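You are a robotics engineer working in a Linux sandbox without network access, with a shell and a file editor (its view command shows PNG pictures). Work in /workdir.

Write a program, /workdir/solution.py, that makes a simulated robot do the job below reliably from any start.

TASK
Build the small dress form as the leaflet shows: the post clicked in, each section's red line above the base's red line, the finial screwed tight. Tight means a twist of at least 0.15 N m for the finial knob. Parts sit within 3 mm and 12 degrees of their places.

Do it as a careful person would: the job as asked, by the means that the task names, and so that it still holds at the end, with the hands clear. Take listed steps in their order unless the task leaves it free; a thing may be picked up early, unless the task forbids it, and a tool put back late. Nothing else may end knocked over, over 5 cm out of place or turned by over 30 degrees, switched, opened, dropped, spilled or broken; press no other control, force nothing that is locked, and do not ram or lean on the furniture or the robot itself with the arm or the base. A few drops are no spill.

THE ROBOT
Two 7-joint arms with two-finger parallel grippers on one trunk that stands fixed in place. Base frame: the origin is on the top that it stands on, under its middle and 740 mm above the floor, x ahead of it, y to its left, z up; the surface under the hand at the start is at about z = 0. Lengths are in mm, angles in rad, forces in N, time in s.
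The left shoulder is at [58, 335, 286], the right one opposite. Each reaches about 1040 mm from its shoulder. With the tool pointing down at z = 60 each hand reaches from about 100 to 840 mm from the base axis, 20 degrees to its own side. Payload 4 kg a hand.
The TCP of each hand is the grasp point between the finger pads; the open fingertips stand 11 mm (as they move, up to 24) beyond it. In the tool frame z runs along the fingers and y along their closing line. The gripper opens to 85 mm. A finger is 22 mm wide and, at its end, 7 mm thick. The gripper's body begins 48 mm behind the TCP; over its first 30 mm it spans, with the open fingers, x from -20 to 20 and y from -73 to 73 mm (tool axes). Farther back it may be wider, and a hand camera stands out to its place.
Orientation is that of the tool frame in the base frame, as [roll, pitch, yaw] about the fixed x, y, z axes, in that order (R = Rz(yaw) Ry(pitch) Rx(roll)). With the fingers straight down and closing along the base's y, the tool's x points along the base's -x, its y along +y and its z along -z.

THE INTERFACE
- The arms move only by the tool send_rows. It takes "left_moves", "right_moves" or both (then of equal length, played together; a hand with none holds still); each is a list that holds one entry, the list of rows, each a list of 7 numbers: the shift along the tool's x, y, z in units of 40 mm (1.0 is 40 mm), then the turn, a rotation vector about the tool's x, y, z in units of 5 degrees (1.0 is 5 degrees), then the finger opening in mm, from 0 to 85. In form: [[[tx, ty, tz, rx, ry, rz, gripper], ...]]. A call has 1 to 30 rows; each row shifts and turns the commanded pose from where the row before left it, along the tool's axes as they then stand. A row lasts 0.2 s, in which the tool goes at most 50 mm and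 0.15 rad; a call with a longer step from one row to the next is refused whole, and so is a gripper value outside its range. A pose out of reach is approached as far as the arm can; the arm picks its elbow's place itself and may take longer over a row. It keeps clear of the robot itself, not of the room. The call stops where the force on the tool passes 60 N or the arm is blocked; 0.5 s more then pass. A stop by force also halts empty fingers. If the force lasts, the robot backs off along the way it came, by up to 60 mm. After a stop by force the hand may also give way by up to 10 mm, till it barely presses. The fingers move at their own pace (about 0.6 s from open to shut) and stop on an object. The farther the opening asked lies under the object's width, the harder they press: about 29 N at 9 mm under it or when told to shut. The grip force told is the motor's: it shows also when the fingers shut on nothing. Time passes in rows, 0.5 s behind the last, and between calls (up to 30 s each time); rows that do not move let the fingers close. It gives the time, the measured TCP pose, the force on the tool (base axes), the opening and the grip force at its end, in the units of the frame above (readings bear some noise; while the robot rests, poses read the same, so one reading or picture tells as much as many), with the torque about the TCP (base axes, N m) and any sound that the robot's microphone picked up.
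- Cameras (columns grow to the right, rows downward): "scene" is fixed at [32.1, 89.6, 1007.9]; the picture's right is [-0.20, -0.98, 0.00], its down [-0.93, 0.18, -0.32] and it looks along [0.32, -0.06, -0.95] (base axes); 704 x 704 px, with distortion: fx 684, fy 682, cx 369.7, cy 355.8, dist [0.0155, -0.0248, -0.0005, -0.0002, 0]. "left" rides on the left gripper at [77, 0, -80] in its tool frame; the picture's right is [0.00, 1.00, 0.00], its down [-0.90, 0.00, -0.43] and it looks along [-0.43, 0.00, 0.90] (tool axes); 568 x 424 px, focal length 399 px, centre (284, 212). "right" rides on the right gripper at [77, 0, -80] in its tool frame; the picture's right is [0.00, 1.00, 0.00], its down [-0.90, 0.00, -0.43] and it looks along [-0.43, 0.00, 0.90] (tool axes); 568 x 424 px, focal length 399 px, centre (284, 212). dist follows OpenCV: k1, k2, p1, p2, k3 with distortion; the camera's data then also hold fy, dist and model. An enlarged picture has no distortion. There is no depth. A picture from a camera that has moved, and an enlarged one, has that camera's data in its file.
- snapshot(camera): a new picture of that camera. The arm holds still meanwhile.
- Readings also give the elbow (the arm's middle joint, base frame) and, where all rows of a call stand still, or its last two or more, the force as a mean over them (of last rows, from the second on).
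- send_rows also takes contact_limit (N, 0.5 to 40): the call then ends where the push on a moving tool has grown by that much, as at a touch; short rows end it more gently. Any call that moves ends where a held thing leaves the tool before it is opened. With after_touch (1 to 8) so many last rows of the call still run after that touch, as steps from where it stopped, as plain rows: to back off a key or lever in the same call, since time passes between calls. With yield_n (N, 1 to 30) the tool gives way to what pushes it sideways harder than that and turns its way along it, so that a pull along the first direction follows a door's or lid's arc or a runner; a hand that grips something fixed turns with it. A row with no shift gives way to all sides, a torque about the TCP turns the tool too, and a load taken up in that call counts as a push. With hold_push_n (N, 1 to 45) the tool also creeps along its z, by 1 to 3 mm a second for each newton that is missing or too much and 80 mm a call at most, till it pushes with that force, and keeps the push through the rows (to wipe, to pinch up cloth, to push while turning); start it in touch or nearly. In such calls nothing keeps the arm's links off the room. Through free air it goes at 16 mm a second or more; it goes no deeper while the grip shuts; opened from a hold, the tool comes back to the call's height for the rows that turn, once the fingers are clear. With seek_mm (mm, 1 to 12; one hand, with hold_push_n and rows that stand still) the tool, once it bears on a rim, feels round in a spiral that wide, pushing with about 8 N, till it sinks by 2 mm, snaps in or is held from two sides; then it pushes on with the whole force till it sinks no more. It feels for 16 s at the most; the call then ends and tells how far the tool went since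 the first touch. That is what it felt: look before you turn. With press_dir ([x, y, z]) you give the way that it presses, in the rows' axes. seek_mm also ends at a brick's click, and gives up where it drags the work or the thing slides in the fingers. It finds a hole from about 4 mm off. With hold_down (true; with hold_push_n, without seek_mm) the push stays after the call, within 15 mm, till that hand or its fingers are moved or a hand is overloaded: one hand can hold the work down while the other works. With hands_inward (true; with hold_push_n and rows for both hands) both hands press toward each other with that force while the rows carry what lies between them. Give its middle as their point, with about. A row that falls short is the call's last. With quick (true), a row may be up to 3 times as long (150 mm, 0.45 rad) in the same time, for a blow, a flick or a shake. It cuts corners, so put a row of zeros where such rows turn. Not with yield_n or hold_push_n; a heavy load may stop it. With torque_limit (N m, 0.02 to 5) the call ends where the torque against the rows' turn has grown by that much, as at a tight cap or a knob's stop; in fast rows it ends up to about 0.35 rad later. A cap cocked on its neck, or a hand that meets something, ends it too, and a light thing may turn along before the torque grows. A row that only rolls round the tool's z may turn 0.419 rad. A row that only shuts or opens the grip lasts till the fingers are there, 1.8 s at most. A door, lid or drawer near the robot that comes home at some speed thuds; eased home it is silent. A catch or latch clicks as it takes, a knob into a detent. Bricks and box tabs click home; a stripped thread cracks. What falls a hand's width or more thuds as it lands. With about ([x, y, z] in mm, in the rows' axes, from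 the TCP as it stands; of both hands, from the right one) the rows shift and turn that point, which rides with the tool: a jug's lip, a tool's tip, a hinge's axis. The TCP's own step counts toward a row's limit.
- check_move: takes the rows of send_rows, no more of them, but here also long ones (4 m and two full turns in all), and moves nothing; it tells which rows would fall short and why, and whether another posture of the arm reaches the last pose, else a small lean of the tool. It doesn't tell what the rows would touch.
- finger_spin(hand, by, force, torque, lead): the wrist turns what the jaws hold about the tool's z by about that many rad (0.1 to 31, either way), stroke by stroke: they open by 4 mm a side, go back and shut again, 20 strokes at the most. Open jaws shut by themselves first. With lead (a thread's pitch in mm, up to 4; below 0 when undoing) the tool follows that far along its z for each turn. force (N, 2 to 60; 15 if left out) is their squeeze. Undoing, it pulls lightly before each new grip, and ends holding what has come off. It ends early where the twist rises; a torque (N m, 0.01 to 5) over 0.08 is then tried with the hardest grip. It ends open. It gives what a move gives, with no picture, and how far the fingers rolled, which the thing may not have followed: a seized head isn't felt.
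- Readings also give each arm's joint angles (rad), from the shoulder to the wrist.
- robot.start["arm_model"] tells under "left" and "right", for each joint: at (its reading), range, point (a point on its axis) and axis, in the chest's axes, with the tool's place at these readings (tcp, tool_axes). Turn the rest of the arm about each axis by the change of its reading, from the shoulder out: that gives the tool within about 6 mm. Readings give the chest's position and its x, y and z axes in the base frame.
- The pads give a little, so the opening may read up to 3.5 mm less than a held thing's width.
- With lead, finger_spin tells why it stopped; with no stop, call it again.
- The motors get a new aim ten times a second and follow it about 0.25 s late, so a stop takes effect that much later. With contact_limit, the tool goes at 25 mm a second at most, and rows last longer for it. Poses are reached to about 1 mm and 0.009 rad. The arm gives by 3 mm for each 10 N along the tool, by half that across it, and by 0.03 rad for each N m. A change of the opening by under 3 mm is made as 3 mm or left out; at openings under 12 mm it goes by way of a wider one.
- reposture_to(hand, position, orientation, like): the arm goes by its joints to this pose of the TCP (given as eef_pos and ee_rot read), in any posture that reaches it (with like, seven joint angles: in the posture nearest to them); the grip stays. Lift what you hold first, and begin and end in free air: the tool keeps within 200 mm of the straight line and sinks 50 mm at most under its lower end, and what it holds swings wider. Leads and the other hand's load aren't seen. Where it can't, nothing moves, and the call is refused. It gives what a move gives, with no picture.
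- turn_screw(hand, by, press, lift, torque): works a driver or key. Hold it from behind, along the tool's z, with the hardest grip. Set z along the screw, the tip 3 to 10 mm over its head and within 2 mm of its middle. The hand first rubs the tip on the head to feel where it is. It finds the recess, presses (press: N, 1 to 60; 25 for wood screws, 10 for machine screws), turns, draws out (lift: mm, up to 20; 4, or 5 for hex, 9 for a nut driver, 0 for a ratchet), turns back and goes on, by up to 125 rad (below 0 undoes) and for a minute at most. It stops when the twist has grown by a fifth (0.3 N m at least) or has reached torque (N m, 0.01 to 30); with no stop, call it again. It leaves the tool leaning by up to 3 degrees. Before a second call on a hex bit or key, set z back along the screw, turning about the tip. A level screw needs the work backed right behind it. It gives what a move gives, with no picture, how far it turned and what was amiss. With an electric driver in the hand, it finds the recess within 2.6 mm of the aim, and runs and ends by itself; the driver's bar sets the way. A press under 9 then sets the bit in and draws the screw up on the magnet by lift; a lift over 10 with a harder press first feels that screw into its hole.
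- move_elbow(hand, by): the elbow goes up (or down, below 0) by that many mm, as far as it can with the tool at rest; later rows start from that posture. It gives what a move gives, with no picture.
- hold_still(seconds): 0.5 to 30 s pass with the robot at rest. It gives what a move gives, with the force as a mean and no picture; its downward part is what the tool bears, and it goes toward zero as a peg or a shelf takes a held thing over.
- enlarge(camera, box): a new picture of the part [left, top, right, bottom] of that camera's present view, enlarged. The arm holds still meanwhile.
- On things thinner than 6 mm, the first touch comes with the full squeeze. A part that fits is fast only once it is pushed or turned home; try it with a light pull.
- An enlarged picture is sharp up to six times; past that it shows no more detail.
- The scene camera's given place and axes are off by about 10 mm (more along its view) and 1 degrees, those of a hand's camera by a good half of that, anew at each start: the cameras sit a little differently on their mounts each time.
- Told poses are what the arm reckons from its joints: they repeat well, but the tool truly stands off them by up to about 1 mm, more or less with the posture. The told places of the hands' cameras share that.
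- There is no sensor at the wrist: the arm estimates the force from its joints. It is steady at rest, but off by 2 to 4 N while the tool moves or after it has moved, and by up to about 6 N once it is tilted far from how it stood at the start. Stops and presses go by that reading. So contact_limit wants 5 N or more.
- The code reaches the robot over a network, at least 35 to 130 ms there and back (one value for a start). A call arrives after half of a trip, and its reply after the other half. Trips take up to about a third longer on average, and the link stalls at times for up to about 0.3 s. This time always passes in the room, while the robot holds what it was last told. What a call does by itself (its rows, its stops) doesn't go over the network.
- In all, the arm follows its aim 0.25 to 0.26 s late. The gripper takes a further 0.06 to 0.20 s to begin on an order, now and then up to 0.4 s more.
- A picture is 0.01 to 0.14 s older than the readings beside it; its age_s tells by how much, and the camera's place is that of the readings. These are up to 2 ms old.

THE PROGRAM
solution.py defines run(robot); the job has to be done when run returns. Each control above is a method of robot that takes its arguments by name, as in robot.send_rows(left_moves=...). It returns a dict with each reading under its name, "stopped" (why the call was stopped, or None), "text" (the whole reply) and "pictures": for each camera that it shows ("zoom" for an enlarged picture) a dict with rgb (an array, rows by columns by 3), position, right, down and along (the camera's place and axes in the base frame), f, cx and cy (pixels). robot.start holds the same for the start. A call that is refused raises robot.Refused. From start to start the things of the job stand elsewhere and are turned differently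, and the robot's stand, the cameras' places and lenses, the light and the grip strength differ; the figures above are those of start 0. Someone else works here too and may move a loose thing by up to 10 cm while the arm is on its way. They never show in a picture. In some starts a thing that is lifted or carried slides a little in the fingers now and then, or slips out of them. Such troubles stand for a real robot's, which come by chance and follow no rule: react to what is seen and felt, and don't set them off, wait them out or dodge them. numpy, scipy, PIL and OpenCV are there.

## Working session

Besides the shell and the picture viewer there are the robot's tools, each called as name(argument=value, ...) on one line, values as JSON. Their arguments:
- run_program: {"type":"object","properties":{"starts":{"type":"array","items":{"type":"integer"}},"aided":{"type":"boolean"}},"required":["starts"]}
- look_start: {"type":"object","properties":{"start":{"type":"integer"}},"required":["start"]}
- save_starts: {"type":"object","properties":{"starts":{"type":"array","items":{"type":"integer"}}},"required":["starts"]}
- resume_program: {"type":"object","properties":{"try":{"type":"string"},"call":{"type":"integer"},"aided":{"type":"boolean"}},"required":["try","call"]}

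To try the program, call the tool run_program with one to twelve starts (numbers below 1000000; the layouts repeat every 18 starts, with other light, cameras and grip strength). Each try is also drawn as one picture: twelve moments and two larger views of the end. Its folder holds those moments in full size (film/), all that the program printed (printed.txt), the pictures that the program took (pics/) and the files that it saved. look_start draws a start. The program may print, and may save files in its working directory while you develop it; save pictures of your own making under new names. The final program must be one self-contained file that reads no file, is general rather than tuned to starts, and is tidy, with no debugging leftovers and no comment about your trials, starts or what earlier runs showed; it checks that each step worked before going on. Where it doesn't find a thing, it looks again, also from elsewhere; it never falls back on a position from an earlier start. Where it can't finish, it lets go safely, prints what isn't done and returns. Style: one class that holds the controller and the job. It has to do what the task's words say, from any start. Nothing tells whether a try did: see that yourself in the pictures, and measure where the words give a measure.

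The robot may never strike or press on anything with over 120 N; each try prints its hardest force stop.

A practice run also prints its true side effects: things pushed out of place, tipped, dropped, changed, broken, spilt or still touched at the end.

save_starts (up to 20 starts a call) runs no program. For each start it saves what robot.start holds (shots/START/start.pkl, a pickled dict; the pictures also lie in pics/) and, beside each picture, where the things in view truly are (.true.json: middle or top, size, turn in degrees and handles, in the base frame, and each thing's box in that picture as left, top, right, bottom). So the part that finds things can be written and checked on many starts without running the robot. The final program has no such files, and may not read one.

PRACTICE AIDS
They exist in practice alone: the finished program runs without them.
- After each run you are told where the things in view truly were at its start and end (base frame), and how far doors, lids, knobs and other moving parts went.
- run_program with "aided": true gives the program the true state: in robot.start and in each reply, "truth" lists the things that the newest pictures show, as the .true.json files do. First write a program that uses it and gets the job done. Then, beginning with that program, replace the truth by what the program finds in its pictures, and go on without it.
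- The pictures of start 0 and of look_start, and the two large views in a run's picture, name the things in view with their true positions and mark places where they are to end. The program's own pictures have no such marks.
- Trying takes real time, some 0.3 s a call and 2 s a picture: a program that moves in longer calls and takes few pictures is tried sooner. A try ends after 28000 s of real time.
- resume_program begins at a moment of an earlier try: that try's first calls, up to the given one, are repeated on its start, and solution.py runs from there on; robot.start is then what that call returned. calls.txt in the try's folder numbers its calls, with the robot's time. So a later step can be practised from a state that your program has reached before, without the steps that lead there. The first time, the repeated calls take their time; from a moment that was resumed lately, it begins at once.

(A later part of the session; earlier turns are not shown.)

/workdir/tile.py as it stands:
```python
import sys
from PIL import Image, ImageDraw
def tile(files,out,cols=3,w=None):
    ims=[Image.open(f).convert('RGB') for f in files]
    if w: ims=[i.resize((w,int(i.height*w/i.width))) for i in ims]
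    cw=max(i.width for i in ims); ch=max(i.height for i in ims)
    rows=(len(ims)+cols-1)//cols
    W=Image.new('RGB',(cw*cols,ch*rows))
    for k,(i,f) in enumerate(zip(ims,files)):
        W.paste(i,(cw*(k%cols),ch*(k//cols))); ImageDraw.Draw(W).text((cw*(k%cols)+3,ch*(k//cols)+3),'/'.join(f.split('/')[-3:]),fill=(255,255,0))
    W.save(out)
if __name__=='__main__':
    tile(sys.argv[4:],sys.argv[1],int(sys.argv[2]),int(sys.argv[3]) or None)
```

```bash
cd /workdir && cut -c1-330 runs/010_start0/printed.txt | sed 's/ q \[[^]]*\]//' | head -150
```

```text
plan hip 3.78 0.78 left y0 L-30 16,29 None
   fit 0 hip 0.75 [246.89 355.4   31.02] tilt 12.6 yaw 27.1
   fit 1 hip 0.61 [247.37 355.41  31.12] tilt 12.7 yaw 26.9
   fit 2 hip 0.75 [247.37 355.16  31.  ] tilt 12.7 yaw 26.9
  at t 137.7 left [259.6, 362.1, 39.7] F [1.5, -0.2, 1.2] M [0.29, 0.08, -0.16] w 81.2 0.1 | None | []
  shut t 139.2 left [259.8, 362.0, 40.5] F [-1.1, -0.4, 0.5] M [0.11, -0.07, -0.23] w 50.4 28.0 | None | []
  up t 141.4 left [259.6, 361.8, 100.2] F [-0.5, 0.3, -3.2] M [-0.02, -0.03, -0.03] w 50.4 27.1 | None | []
   fit 3 hip 0.45 [246.93 355.01  90.62] tilt 13.6 yaw 27.4
   in hand moved [ 0.78  0.35 -0.35  0.13 -0.9   0.48]
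True
   fit 4 hip 0.48 [397.24   8.67 301.36] tilt 1.1 yaw 89.3
   in hand moved [-0.26  0.23 -0.22  0.75  0.83  0.29]
   fit 5 tip 0.58 [397.39   9.71 132.16] tilt 0.0 yaw 89.1
   fit 6 tip 0.58 [397.39   9.71 132.16] tilt 0.0 yaw 89.1
   post off [ 0.57 -0.17  0.16 -0.    0.    0.  ]
  over t 157.4 left [397.9, 25.3, 286.3] F [1.5, 0.9, -2.9] M [-0.07, 0.13, -0.19] w 50.4 27.4 | None | []
  down t 160.8 left [397.5, 25.6, 268.8] F [-1.1, -0.1, -4.2] M [0.0, -0.11, -0.04] w 50.4 26.6 | stopped in row 14 (left hand): the force on the tool changed by as much as was asked; the commanded pose now lies on the row's line, as far along as the tool got | ["stopped in r
   height over seat 185.28048042288094 entry 200.2
  press t 168.1 left [395.9, 25.8, 236.3] F [0.0, -0.7, -0.3] M [0.28, -0.04, -0.07] w 50.4 26.8 | stopped in row 3 (left hand): it sank and bears again, or is held from two sides; the commanded pose is now the measured one | ['the left tool went since the first touch: [-1.9,
  slid t 169.4 left [395.6, 25.7, 236.0] F [-0.4, 1.1, -1.6] M [-0.09, -0.12, -0.04] w 50.4 26.7 | stopped in row 3 (left hand): the force on the tool changed by as much as was asked; the commanded pose now lies on the row's line, as far along as the tool got | ["stopped in 
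  seated t 171.4 left [395.7, 25.5, 233.0] F [-0.7, 1.2, -0.8] M [-0.01, -0.09, -0.07] w 50.4 27.0 | stopped in row 7 (left hand): the force on the tool changed by as much as was asked; the commanded pose now lies on the row's line, as far along as the tool got | ["stopped in
   height over seat 150.2285750925953
plan waist 2.62 0.57 left y180 L0 0,29 [412. 220.   9.]
   fit 7 waist 0.48 [416.13 218.55  31.56] tilt 0.9 yaw -106.4
   fit 8 waist 0.47 [416.23 218.65  31.64] tilt 1.0 yaw -106.5
   fit 9 waist 0.44 [416.31 218.31  31.59] tilt 0.9 yaw -106.5
  at t 189.3 left [416.7, 218.6, 37.2] F [0.9, 0.7, -0.7] M [-0.07, 0.2, -0.02] w 73.7 0.1 | None | []
  shut t 190.9 left [416.6, 217.5, 37.6] F [-0.7, 1.6, 0.4] M [-0.24, -0.06, -0.09] w 42.0 26.5 | None | []
  up t 192.7 left [416.3, 218.4, 97.9] F [-0.6, 1.0, -1.4] M [-0.09, -0.12, -0.02] w 42.0 27.5 | None | []
   fit 10 waist 0.41 [417.49 217.23  91.3 ] tilt 2.2 yaw -105.7
   in hand moved [ 0.91  2.3  -0.7   1.41 -0.29  1.19]
True
   fit 11 waist 0.4 [411.89 220.19  91.54] tilt 0.4 yaw 91.6
   in hand moved [ 0.57  0.26 -0.51  0.19 -0.2   1.43]
  stood t 207.9 left [413.8, 218.8, 38.5] F [0.6, 1.3, 1.0] M [-0.03, -0.08, -0.06] w 42.0 27.0 | stopped in row 10 (left hand): the force on the tool changed by as much as was asked; the commanded pose now lies on the row's line, as far along as the tool got | ["stopped in ro
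plan waist 1.02 0.79 left y0 L-45 0,29 None
   fit 12 waist 0.64 [413.94 215.41  31.94] tilt 0.4 yaw 90.3
   fit 13 waist 0.59 [413.89 215.07  31.83] tilt 0.2 yaw 89.5
   fit 14 waist 0.57 [413.98 214.82  31.81] tilt 0.3 yaw 89.8
  at t 226.5 left [414.8, 215.6, 37.9] F [-0.3, 0.1, -0.5] M [0.12, -0.04, -0.08] w 72.8 0.0 | None | []
  shut t 228.1 left [414.6, 215.2, 38.2] F [-0.8, 0.1, 2.8] M [0.24, 0.02, -0.11] w 41.1 28.2 | None | []
  up t 229.7 left [414.6, 214.7, 97.8] F [0.8, -0.3, -2.0] M [0.23, 0.17, -0.27] w 41.1 28.3 | None | []
   fit 15 waist 0.65 [412.2  213.86  92.34] tilt 1.5 yaw 91.0
   in hand moved [-1.19  1.84  0.53 -0.71  1.83  1.35]
True
   fit 16 waist 0.56 [396.18   8.65 301.8 ] tilt 0.2 yaw 88.6
   in hand moved [ 0.07  0.3   0.07  0.09  0.12 -0.17]
   fit 17 tip 0.47 [397.04   8.36 131.81] tilt 0.0 yaw 88.9
   fit 18 tip 0.47 [397.04   8.36 131.81] tilt 0.0 yaw 88.9
   post off [-0.71  0.27 -0.19  0.   -0.    0.  ]
  over t 242.3 left [399.6, 8.7, 284.2] F [0.4, 0.0, 0.2] M [0.51, -0.02, -0.12] w 41.1 28.7 | None | []
  down t 244.0 left [399.5, 8.6, 282.6] F [1.7, -0.5, -1.1] M [0.18, 0.09, -0.3] w 41.1 28.0 | stopped in row 5 (left hand): the force on the tool changed by as much as was asked; the commanded pose now lies on the row's line, as far along as the tool got | ["stopped in row 
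   height over seat 155.58556340927726 entry 155.2
  press t 255.9 left [397.6, 8.1, 202.9] F [-0.4, -0.2, -0.8] M [0.16, -0.07, -0.07] w 41.1 28.4 | None | ['the left tool went since the first touch: [-1.4, -0.7, -58.8]']
  slid t 260.1 left [397.4, 7.1, 132.5] F [0.8, 2.3, -0.6] M [0.09, -0.06, -0.12] w 46.4 29.2 | None | []
  seated t 262.6 left [397.5, 7.1, 127.8] F [1.4, 0.2, -2.0] M [-0.36, 0.2, -0.08] w 46.4 28.9 | stopped in row 9 (left hand): the force on the tool changed by as much as was asked; the commanded pose now lies on the row's line, as far along as the tool got | ["stopped in r
   height over seat 0.7981353459146305
plan bust 0.69 0.53 left y0 L-45 0,29 None
   fit 19 bust 0.72 [288.96 232.93  30.01] tilt 0.3 yaw 60.0
   fit 20 bust 0.65 [289.03 233.08  30.12] tilt 0.3 yaw 59.7
   fit 21 bust 0.58 [288.95 233.08  30.24] tilt 0.6 yaw 59.0
  at t 277.2 left [289.1, 234.2, 38.1] F [1.4, 0.0, -1.4] M [0.17, 0.32, -0.17] w 80.7 0.1 | None | []
  shut t 278.9 left [289.4, 234.4, 38.2] F [0.1, 0.9, 3.3] M [0.08, -0.05, 0.02] w 49.3 28.6 | None | []
  up t 280.4 left [289.0, 234.4, 97.8] F [-0.1, -1.3, -2.1] M [0.27, 0.08, -0.18] w 49.3 28.0 | None | []
   fit 22 bust 0.56 [288.22 233.42  89.83] tilt 0.7 yaw 59.0
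   in hand moved [-0.53  0.15 -0.19  0.07  0.11 -0.23]
True
   fit 23 bust 0.47 [396.83   8.53 299.78] tilt 0.3 yaw 88.6
   in hand moved [-0.13  0.04 -0.03 -0.13 -0.01 -0.05]
   fit 24 tip 0.56 [397.17   9.14 131.87] tilt 0.0 yaw 88.9
   fit 25 tip 0.56 [397.17   9.14 131.87] tilt 0.0 yaw 88.9
   post off [ 0.04  0.13 -0.13 -0.   -0.    0.  ]
  over t 292.5 left [397.3, 10.0, 286.3] F [0.9, 1.1, -2.7] M [0.05, -0.01, -0.23] w 48.8 26.6 | None | []
  down t 294.4 left [397.5, 10.3, 282.6] F [0.2, 0.9, -1.4] M [-0.04, 0.09, -0.23] w 48.8 26.7 | stopped in row 6 (left hand): the force on the tool changed by as much as was asked; the commanded pose now lies on the row's line, as far along as the tool got | ["stopped in ro
   height over seat 109.71468459959709 entry 110.19999999999999
  press t 301.6 left [400.4, 11.5, 255.3] F [1.1, 0.7, 1.1] M [0.06, -0.03, -0.05] w 48.8 26.9 | stopped in row 3 (left hand): it sank and bears again, or is held from two sides; the commanded pose is now the measured one | ['the left tool went since the first touch: [3.0, 1
  slid t 304.4 left [400.0, 9.7, 220.6] F [0.5, -2.8, -8.8] M [-0.04, -0.26, -0.16] w 53.7 29.0 | stopped in row 11 (left hand): the force on the tool changed by as much as was asked; the commanded pose now lies on the row's line, as far along as the tool got | ["stopped in r
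  seated t 306.3 left [400.0, 9.7, 220.7] F [-0.5, -2.3, -2.4] M [-0.11, -0.29, -0.12] w 53.7 28.9 | stopped in row 7 (left hand): the force on the tool changed by as much as was asked; the commanded pose now lies on the row's line, as far along as the tool got | ["stopped i
   height over seat 47.819915376594
plan shoulder 0.54 0.38 left y0 L0 0,60 None
   fit 26 shoulder 0.68 [490.15 341.38  30.26] tilt 12.9 yaw 112.6
   fit 27 shoulder 0.55 [489.94 341.65  30.72] tilt 12.8 yaw 112.8
   fit 28 shoulder 0.62 [489.79 341.48  30.26] tilt 12.7 yaw 113.1
  at t 320.3 left [497.7, 340.4, 65.4] F [-0.9, 1.0, 1.3] M [-0.02, -0.19, 0.12] w 52.4 0.0 | None | []
  shut t 321.5 left [497.9, 340.4, 65.6] F [0.1, 0.8, 1.4] M [0.01, -0.14, 0.08] w 22.9 28.9 | None | []
  up t 323.2 left [497.6, 340.4, 125.9] F [-1.9, -0.5, -0.3] M [0.2, -0.32, -0.09] w 22.9 28.4 | None | []
   fit 29 shoulder 0.34 [490.08 339.91  88.08] tilt 14.0 yaw 113.3
   in hand moved [-1.61 -0.48 -2.63  1.23  0.06  0.15]
False
   fit 30 shoulder 0.37 [395.89  10.97 301.7 ] tilt 2.1 yaw 88.6
   in hand moved [ 0.96  1.69 -1.81  1.68  1.19 -0.58]
   fit 31 tip 0.15 [398.04  10.23 132.12] tilt 0.0 yaw 88.8
   fit 32 tip 0.15 [398.04  10.23 132.12] tilt 0.0 yaw 88.8
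   post off [ 1.12 -0.7   0.12  0.    0.   -0.  ]
  over t 333.1 left [396.2, 9.2, 321.3] F [-0.2, 1.8, -0.2] M [-0.11, -0.06, 0.07] w 22.4 28.6 | None | []
  down t 335.0 left [395.7, 9.3, 317.9] F [0.3, 0.8, 0.1] M [0.0, 0.01, -0.03] w 22.4 28.9 | stopped in row 7 (left hand): the force on the tool changed by as much as was asked; the commanded pose now lies on the row's line, as far along as the tool got | ["stopped in row 7 (
   height over seat 67.59391434131462 entry 68.19999999999999
  press t 346.0 left [395.9, 9.2, 255.3] F [0.2, 1.4, 4.1] M [-0.03, 0.0, -0.09] w 27.3 28.6 | None | ['the left tool went since the first touch: [0.0, 0.1, -62.6]']
  seated t 348.0 left [395.5, 8.3, 253.9] F [0.8, 0.8, 0.4] M [-0.05, -0.03, -0.03] w 27.3 28.9 | stopped in row 7 (left hand): the force on the tool changed by as much as was asked; the commanded pose now lies on the row's line, as far along as the tool got | ["stopped in row
   height over seat 3.563187114007917
plan disc 0.48 0.3 left y0 L0 0,26 None
   fit 33 disc 0.91 [ 276.07 -205.27   13.97] tilt 0.3 yaw 70.0
   fit 34 disc 0.68 [ 276.01 -205.04   14.3 ] tilt 0.7 yaw 70.0
   fit 35 disc 0.75 [ 275.87 -205.03   14.39] tilt 0.7 yaw 70.0
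  at t 360.9 left [275.5, -204.4, 34.7] F [-0.7, 1.0, -0.7] M [0.06, -0.23, -0.04] w 58.1 0.1 | None | []
  shut t 362.0 left [275.7, -204.7, 35.1] F [-1.3, 0.6, 0.4] M [0.09, -0.25, -0.14] w 31.7 28.4 | None | []
  up t 363.5 left [275.2, -205.2, 95.9] F [1.1, 2.9, -0.1] M [-0.38, -0.05, 0.03] w 31.7 28.3 | None | []
   fit 36 disc 0.93 [ 275.2  -205.68   74.86] tilt 0.8 yaw 70.0
   in hand moved [-0.59  0.   -0.55  0.16  0.58  0.  ]
True
   fit 37 disc 0.91 [396.96   9.12 284.63] tilt 0.4 yaw 74.1
   in hand moved [-0.03  0.06 -0.07  0.05  0.05  0.  ]
   fit 38 tip 0.17 [397.1    9.28 131.52] tilt 0.0 yaw 88.9
   fit 39 tip 0.17 [397.1    9.28 131.52] tilt 0.0 yaw 88.9
   post off [ 0.13  0.2  -0.48 -0.    0.   -0.  ]
  over t 374.6 left [397.9, 9.9, 283.0] F [-0.4, 0.8, 0.8] M [-0.21, -0.17, -0.06] w 31.7 28.8 | None | []
  down t 378.4 left [398.2, 9.6, 259.9] F [-0.1, -0.3, 1.9] M [0.07, -0.17, -0.1] w 31.7 28.7 | None | []
   height over seat 0.0 entry 20.19999999999999
  seated t 380.1 left [398.3, 9.5, 259.0] F [-0.9, 1.0, 0.7] M [-0.07, -0.2, -0.11] w 31.7 28.8 | stopped in row 5 (left hand): the force on the tool changed by as much as was asked; the commanded pose now lies on the row's line, as far along as the tool got | ["stopped in row
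   height over seat -0.9498817677068416
plan finial 2.78 0.01 left y0 L-45 13,34 [ 348. -180.    9.]
   fit 40 finial 0.85 [ 333.28 -268.3    23.  ] tilt 93.2 yaw -29.0
   fit 41 finial 0.75 [ 333.68 -268.4    22.44] tilt 93.1 yaw -29.0
   fit 42 finial 0.72 [ 333.49 -268.18   23.13] tilt 93.5 yaw -29.0
  at t 405.0 left [317.9, -259.5, 33.7] F [0.2, 2.7, -4.2] M [-0.36, -0.57, -0.36] w 52.4 0.1 | None | []
  shut t 406.8 left [318.1, -259.6, 34.5] F [-0.4, 2.5, -1.7] M [-0.19, -0.36, -0.32] w 26.4 28.3 | None | []
  up t 408.3 left [318.0, -259.9, 94.0] F [-0.1, 1.7, -2.0] M [-0.19, -0.36, -0.25] w 26.4 28.7 | None | []
   fit 43 finial 0.86 [ 333.3  -269.21   82.53] tilt 93.1 yaw -31.6
   in hand moved [ 0.44  0.37 -0.02  0.18 -0.01  0.  ]
True
   fit 44 finial 0.04 [ 341.39 -236.78   85.28] tilt 65.9 yaw 37.0
   in hand moved [-0.02 -0.31  0.2  -0.18  0.    0.  ]
  stood t 423.6 left [351.2, -185.4, 35.8] F [0.4, 0.1, 3.0] M [-0.1, -0.07, 0.04] w 0.0 23.2 | stopped in row 30 (left hand): the force on the tool changed by as much as was asked; the commanded pose now lies on the row's line, as far along as the tool got | ["stopped in row
plan finial 6.63 0.21 left y0 L-35 10,36 [ 364. -340.    9.]
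   fit 45 finial 0.03 [ 343.76 -180.69   16.48] tilt 15.4 yaw 142.5
   fit 46 finial 0.03 [ 343.6  -180.64   16.51] tilt 15.4 yaw 142.5
   fit 47 finial 0.03 [ 343.46 -180.59   16.59] tilt 15.4 yaw 142.5
  at t 440.8 left [349.7, -180.5, 36.4] F [0.1, -1.0, -0.3] M [0.2, -0.04, -0.01] w 52.8 0.1 | None | []
  shut t 442.0 left [349.7, -180.8, 36.9] F [-0.4, 1.2, 1.3] M [0.03, -0.09, 0.13] w 0.0 22.3 | None | []
  up t 443.5 left [349.7, -181.0, 97.3] F [0.9, 0.8, 0.1] M [-0.02, 0.08, 0.01] w 0.0 21.9 | None | []
   fit 48 finial 0.07 [ 342.43 -183.92   76.73] tilt 15.3 yaw 142.5
   in hand moved [-0.32  0.52 -0.32 -0.15  0.02  0.  ]
False
   fit 49 finial 0.19 [ 346.32 -337.15   80.21] tilt 4.2 yaw -120.4
   in hand moved [-0.67 -0.65 -1.25  0.5  -0.39  0.  ]
  stood t 466.3 left [324.4, -281.5, 57.9] F [0.8, 0.1, 0.1] M [0.16, 0.09, -0.09] w 0.0 21.8 | None | []
plan finial 0.9 0.17 left y0 L0 0,36 None
   fit 50 finial 0.05 [ 318.47 -284.17   36.47] tilt 13.7 yaw 146.2
   fit 51 finial 0.05 [ 318.61 -283.92   36.5 ] tilt 13.9 yaw 146.2
   fit 52 finial 0.04 [ 318.65 -283.82   36.55] tilt 14.1 yaw 146.2
```

View /workdir/runs/010_start0/log0.png

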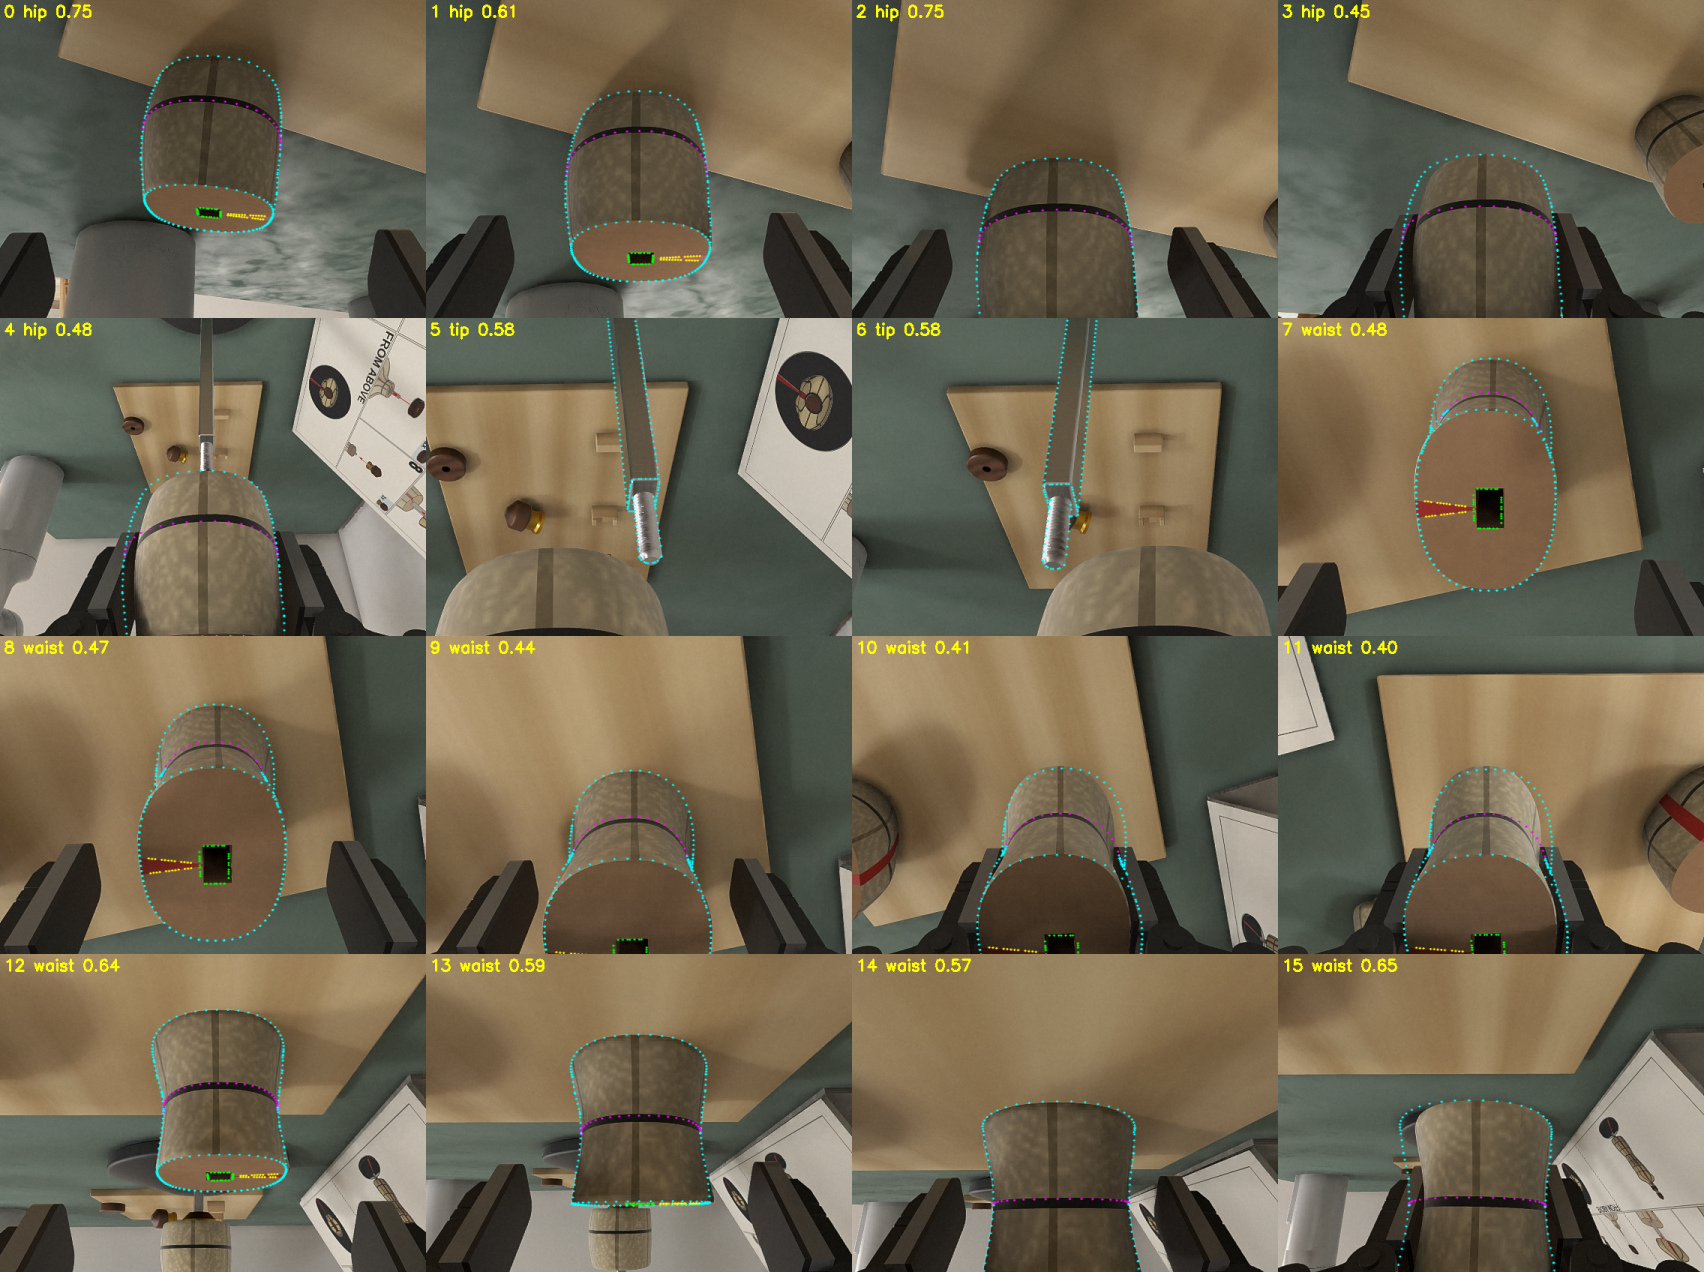

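View /workdir/runs/010_start0/log1.png

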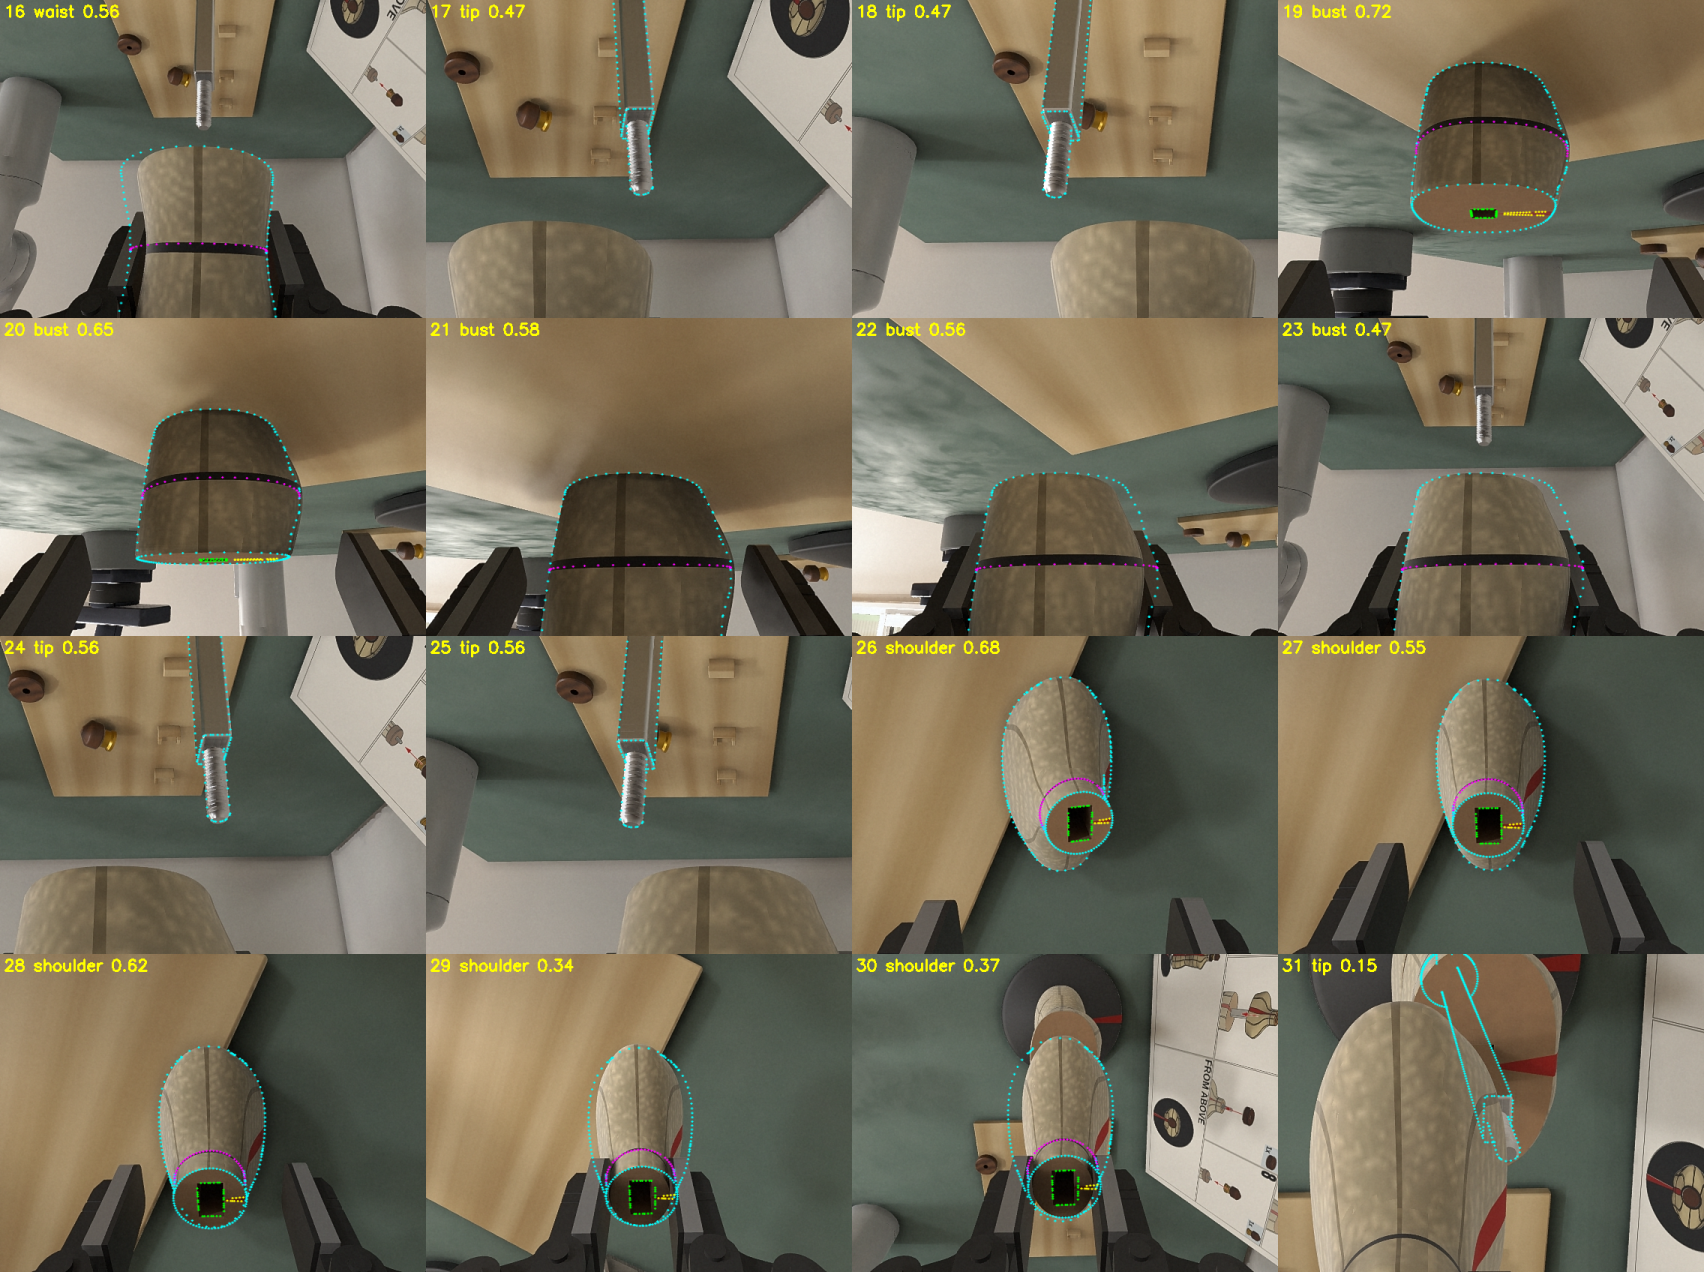

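View /workdir/runs/010_start0/log2.png

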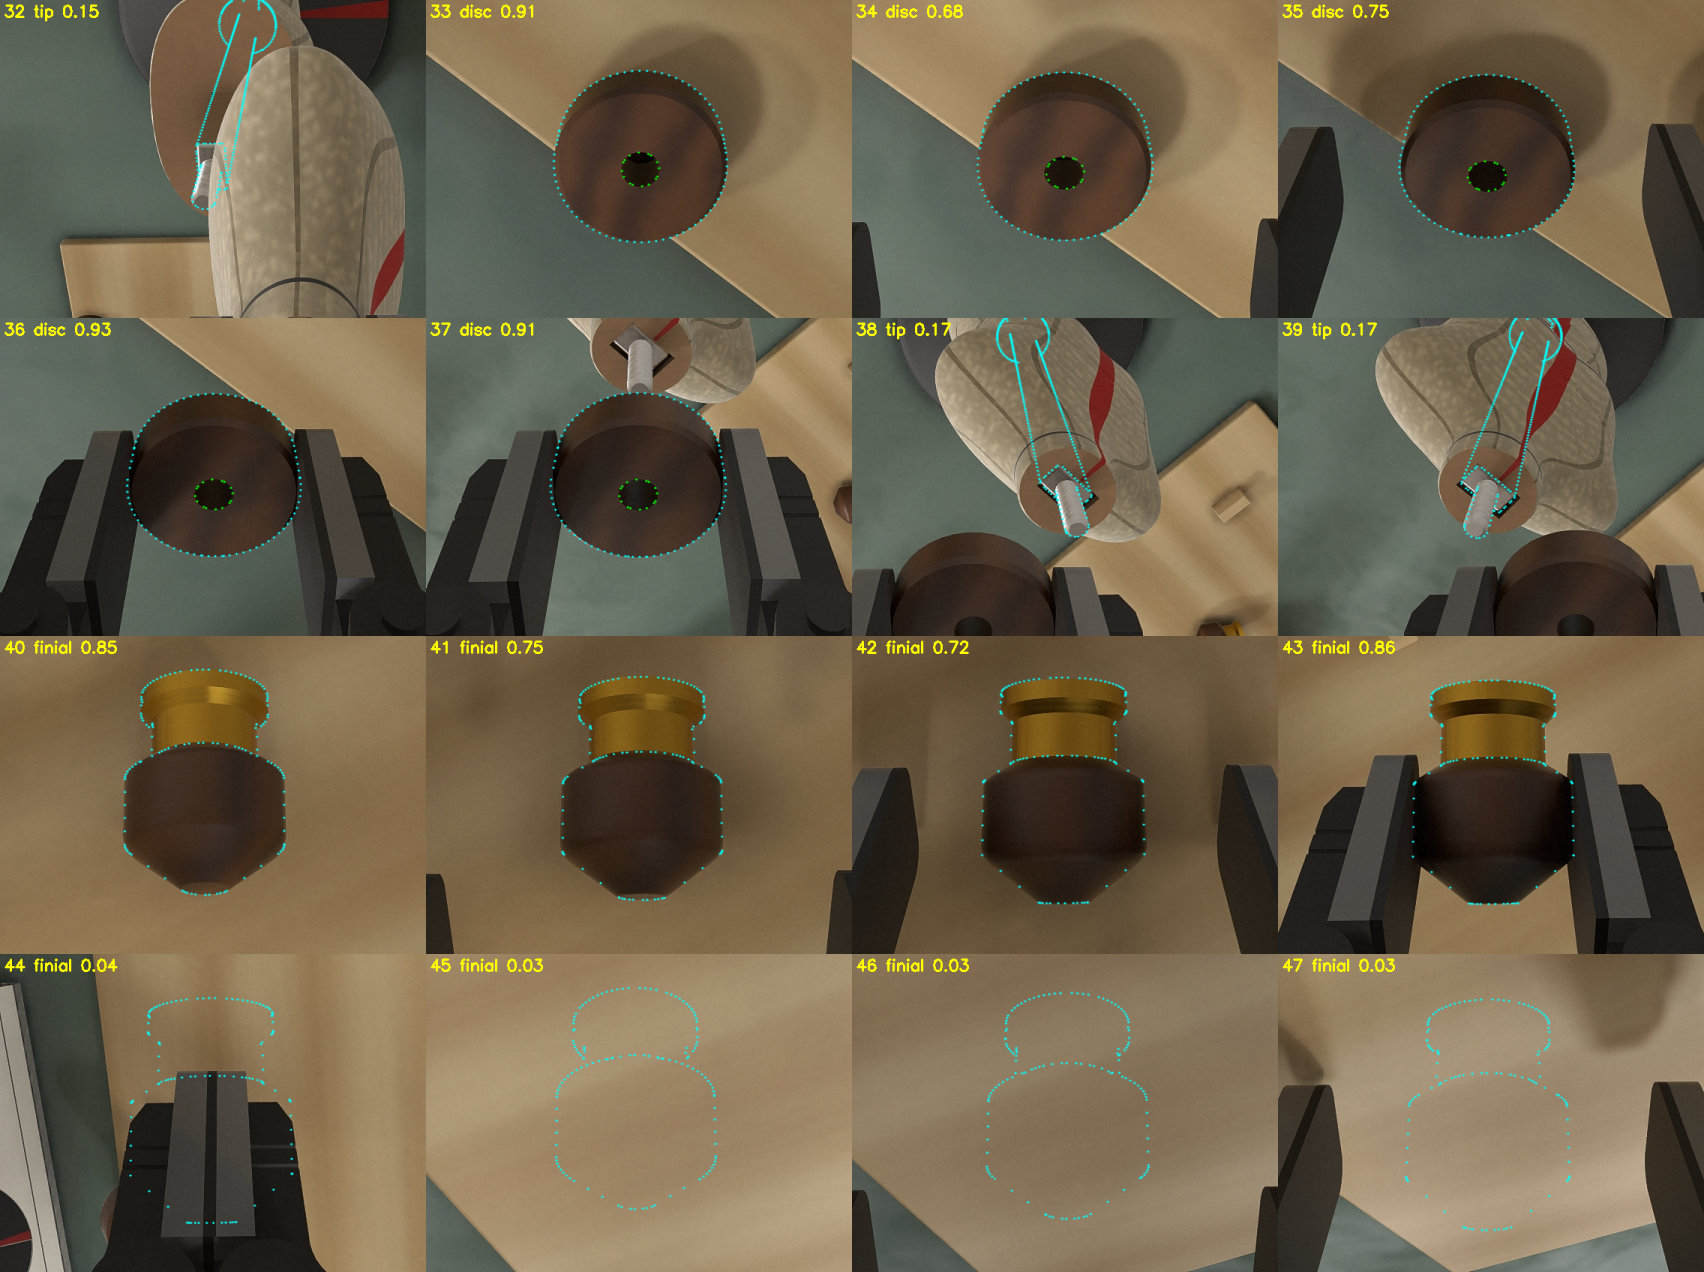

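```bash
cd /workdir && awk '$2>400 && $2<426' runs/010_start0/calls.txt; grep -n "went since" runs/010_start0/printed.txt | sed 's/.*went since/went since/' | cut -c1-80; ls runs/010_start0/film; python3 tile.py v/a.png 3 568 $(ls runs/010_start0/pics/*_left.png | tail -11 | head -9)
```

```text
234 402.1 s send_rows
235 402.1 s enlarge
236 404.1 s send_rows
237 404.2 s enlarge
238 405.0 s send_rows
239 406.8 s send_rows
240 408.3 s send_rows
241 408.4 s enlarge
242 413.5 s reposture_to
243 413.5 s enlarge
244 417.0 s send_rows
245 423.6 s send_rows
246 424.7 s send_rows
247 425.6 s send_rows
went since the first touch: [-1.9, 0.3, -24.9]', 'stopped in row 3 (left hand): 
went since the first touch: [-1.4, -0.7, -58.8]']
went since the first touch: [3.0, 1.4, -27.3]', 'stopped in row 3 (left hand): i
went since the first touch: [0.0, 0.1, -62.6]']
00_0s.png
01_26s.png
02_52s.png
03_78s.png
04_101s.png
05_137s.png
06_168s.png
07_214s.png
08_272s.png
09_346s.png
10_440s.png
11_547s.png
```

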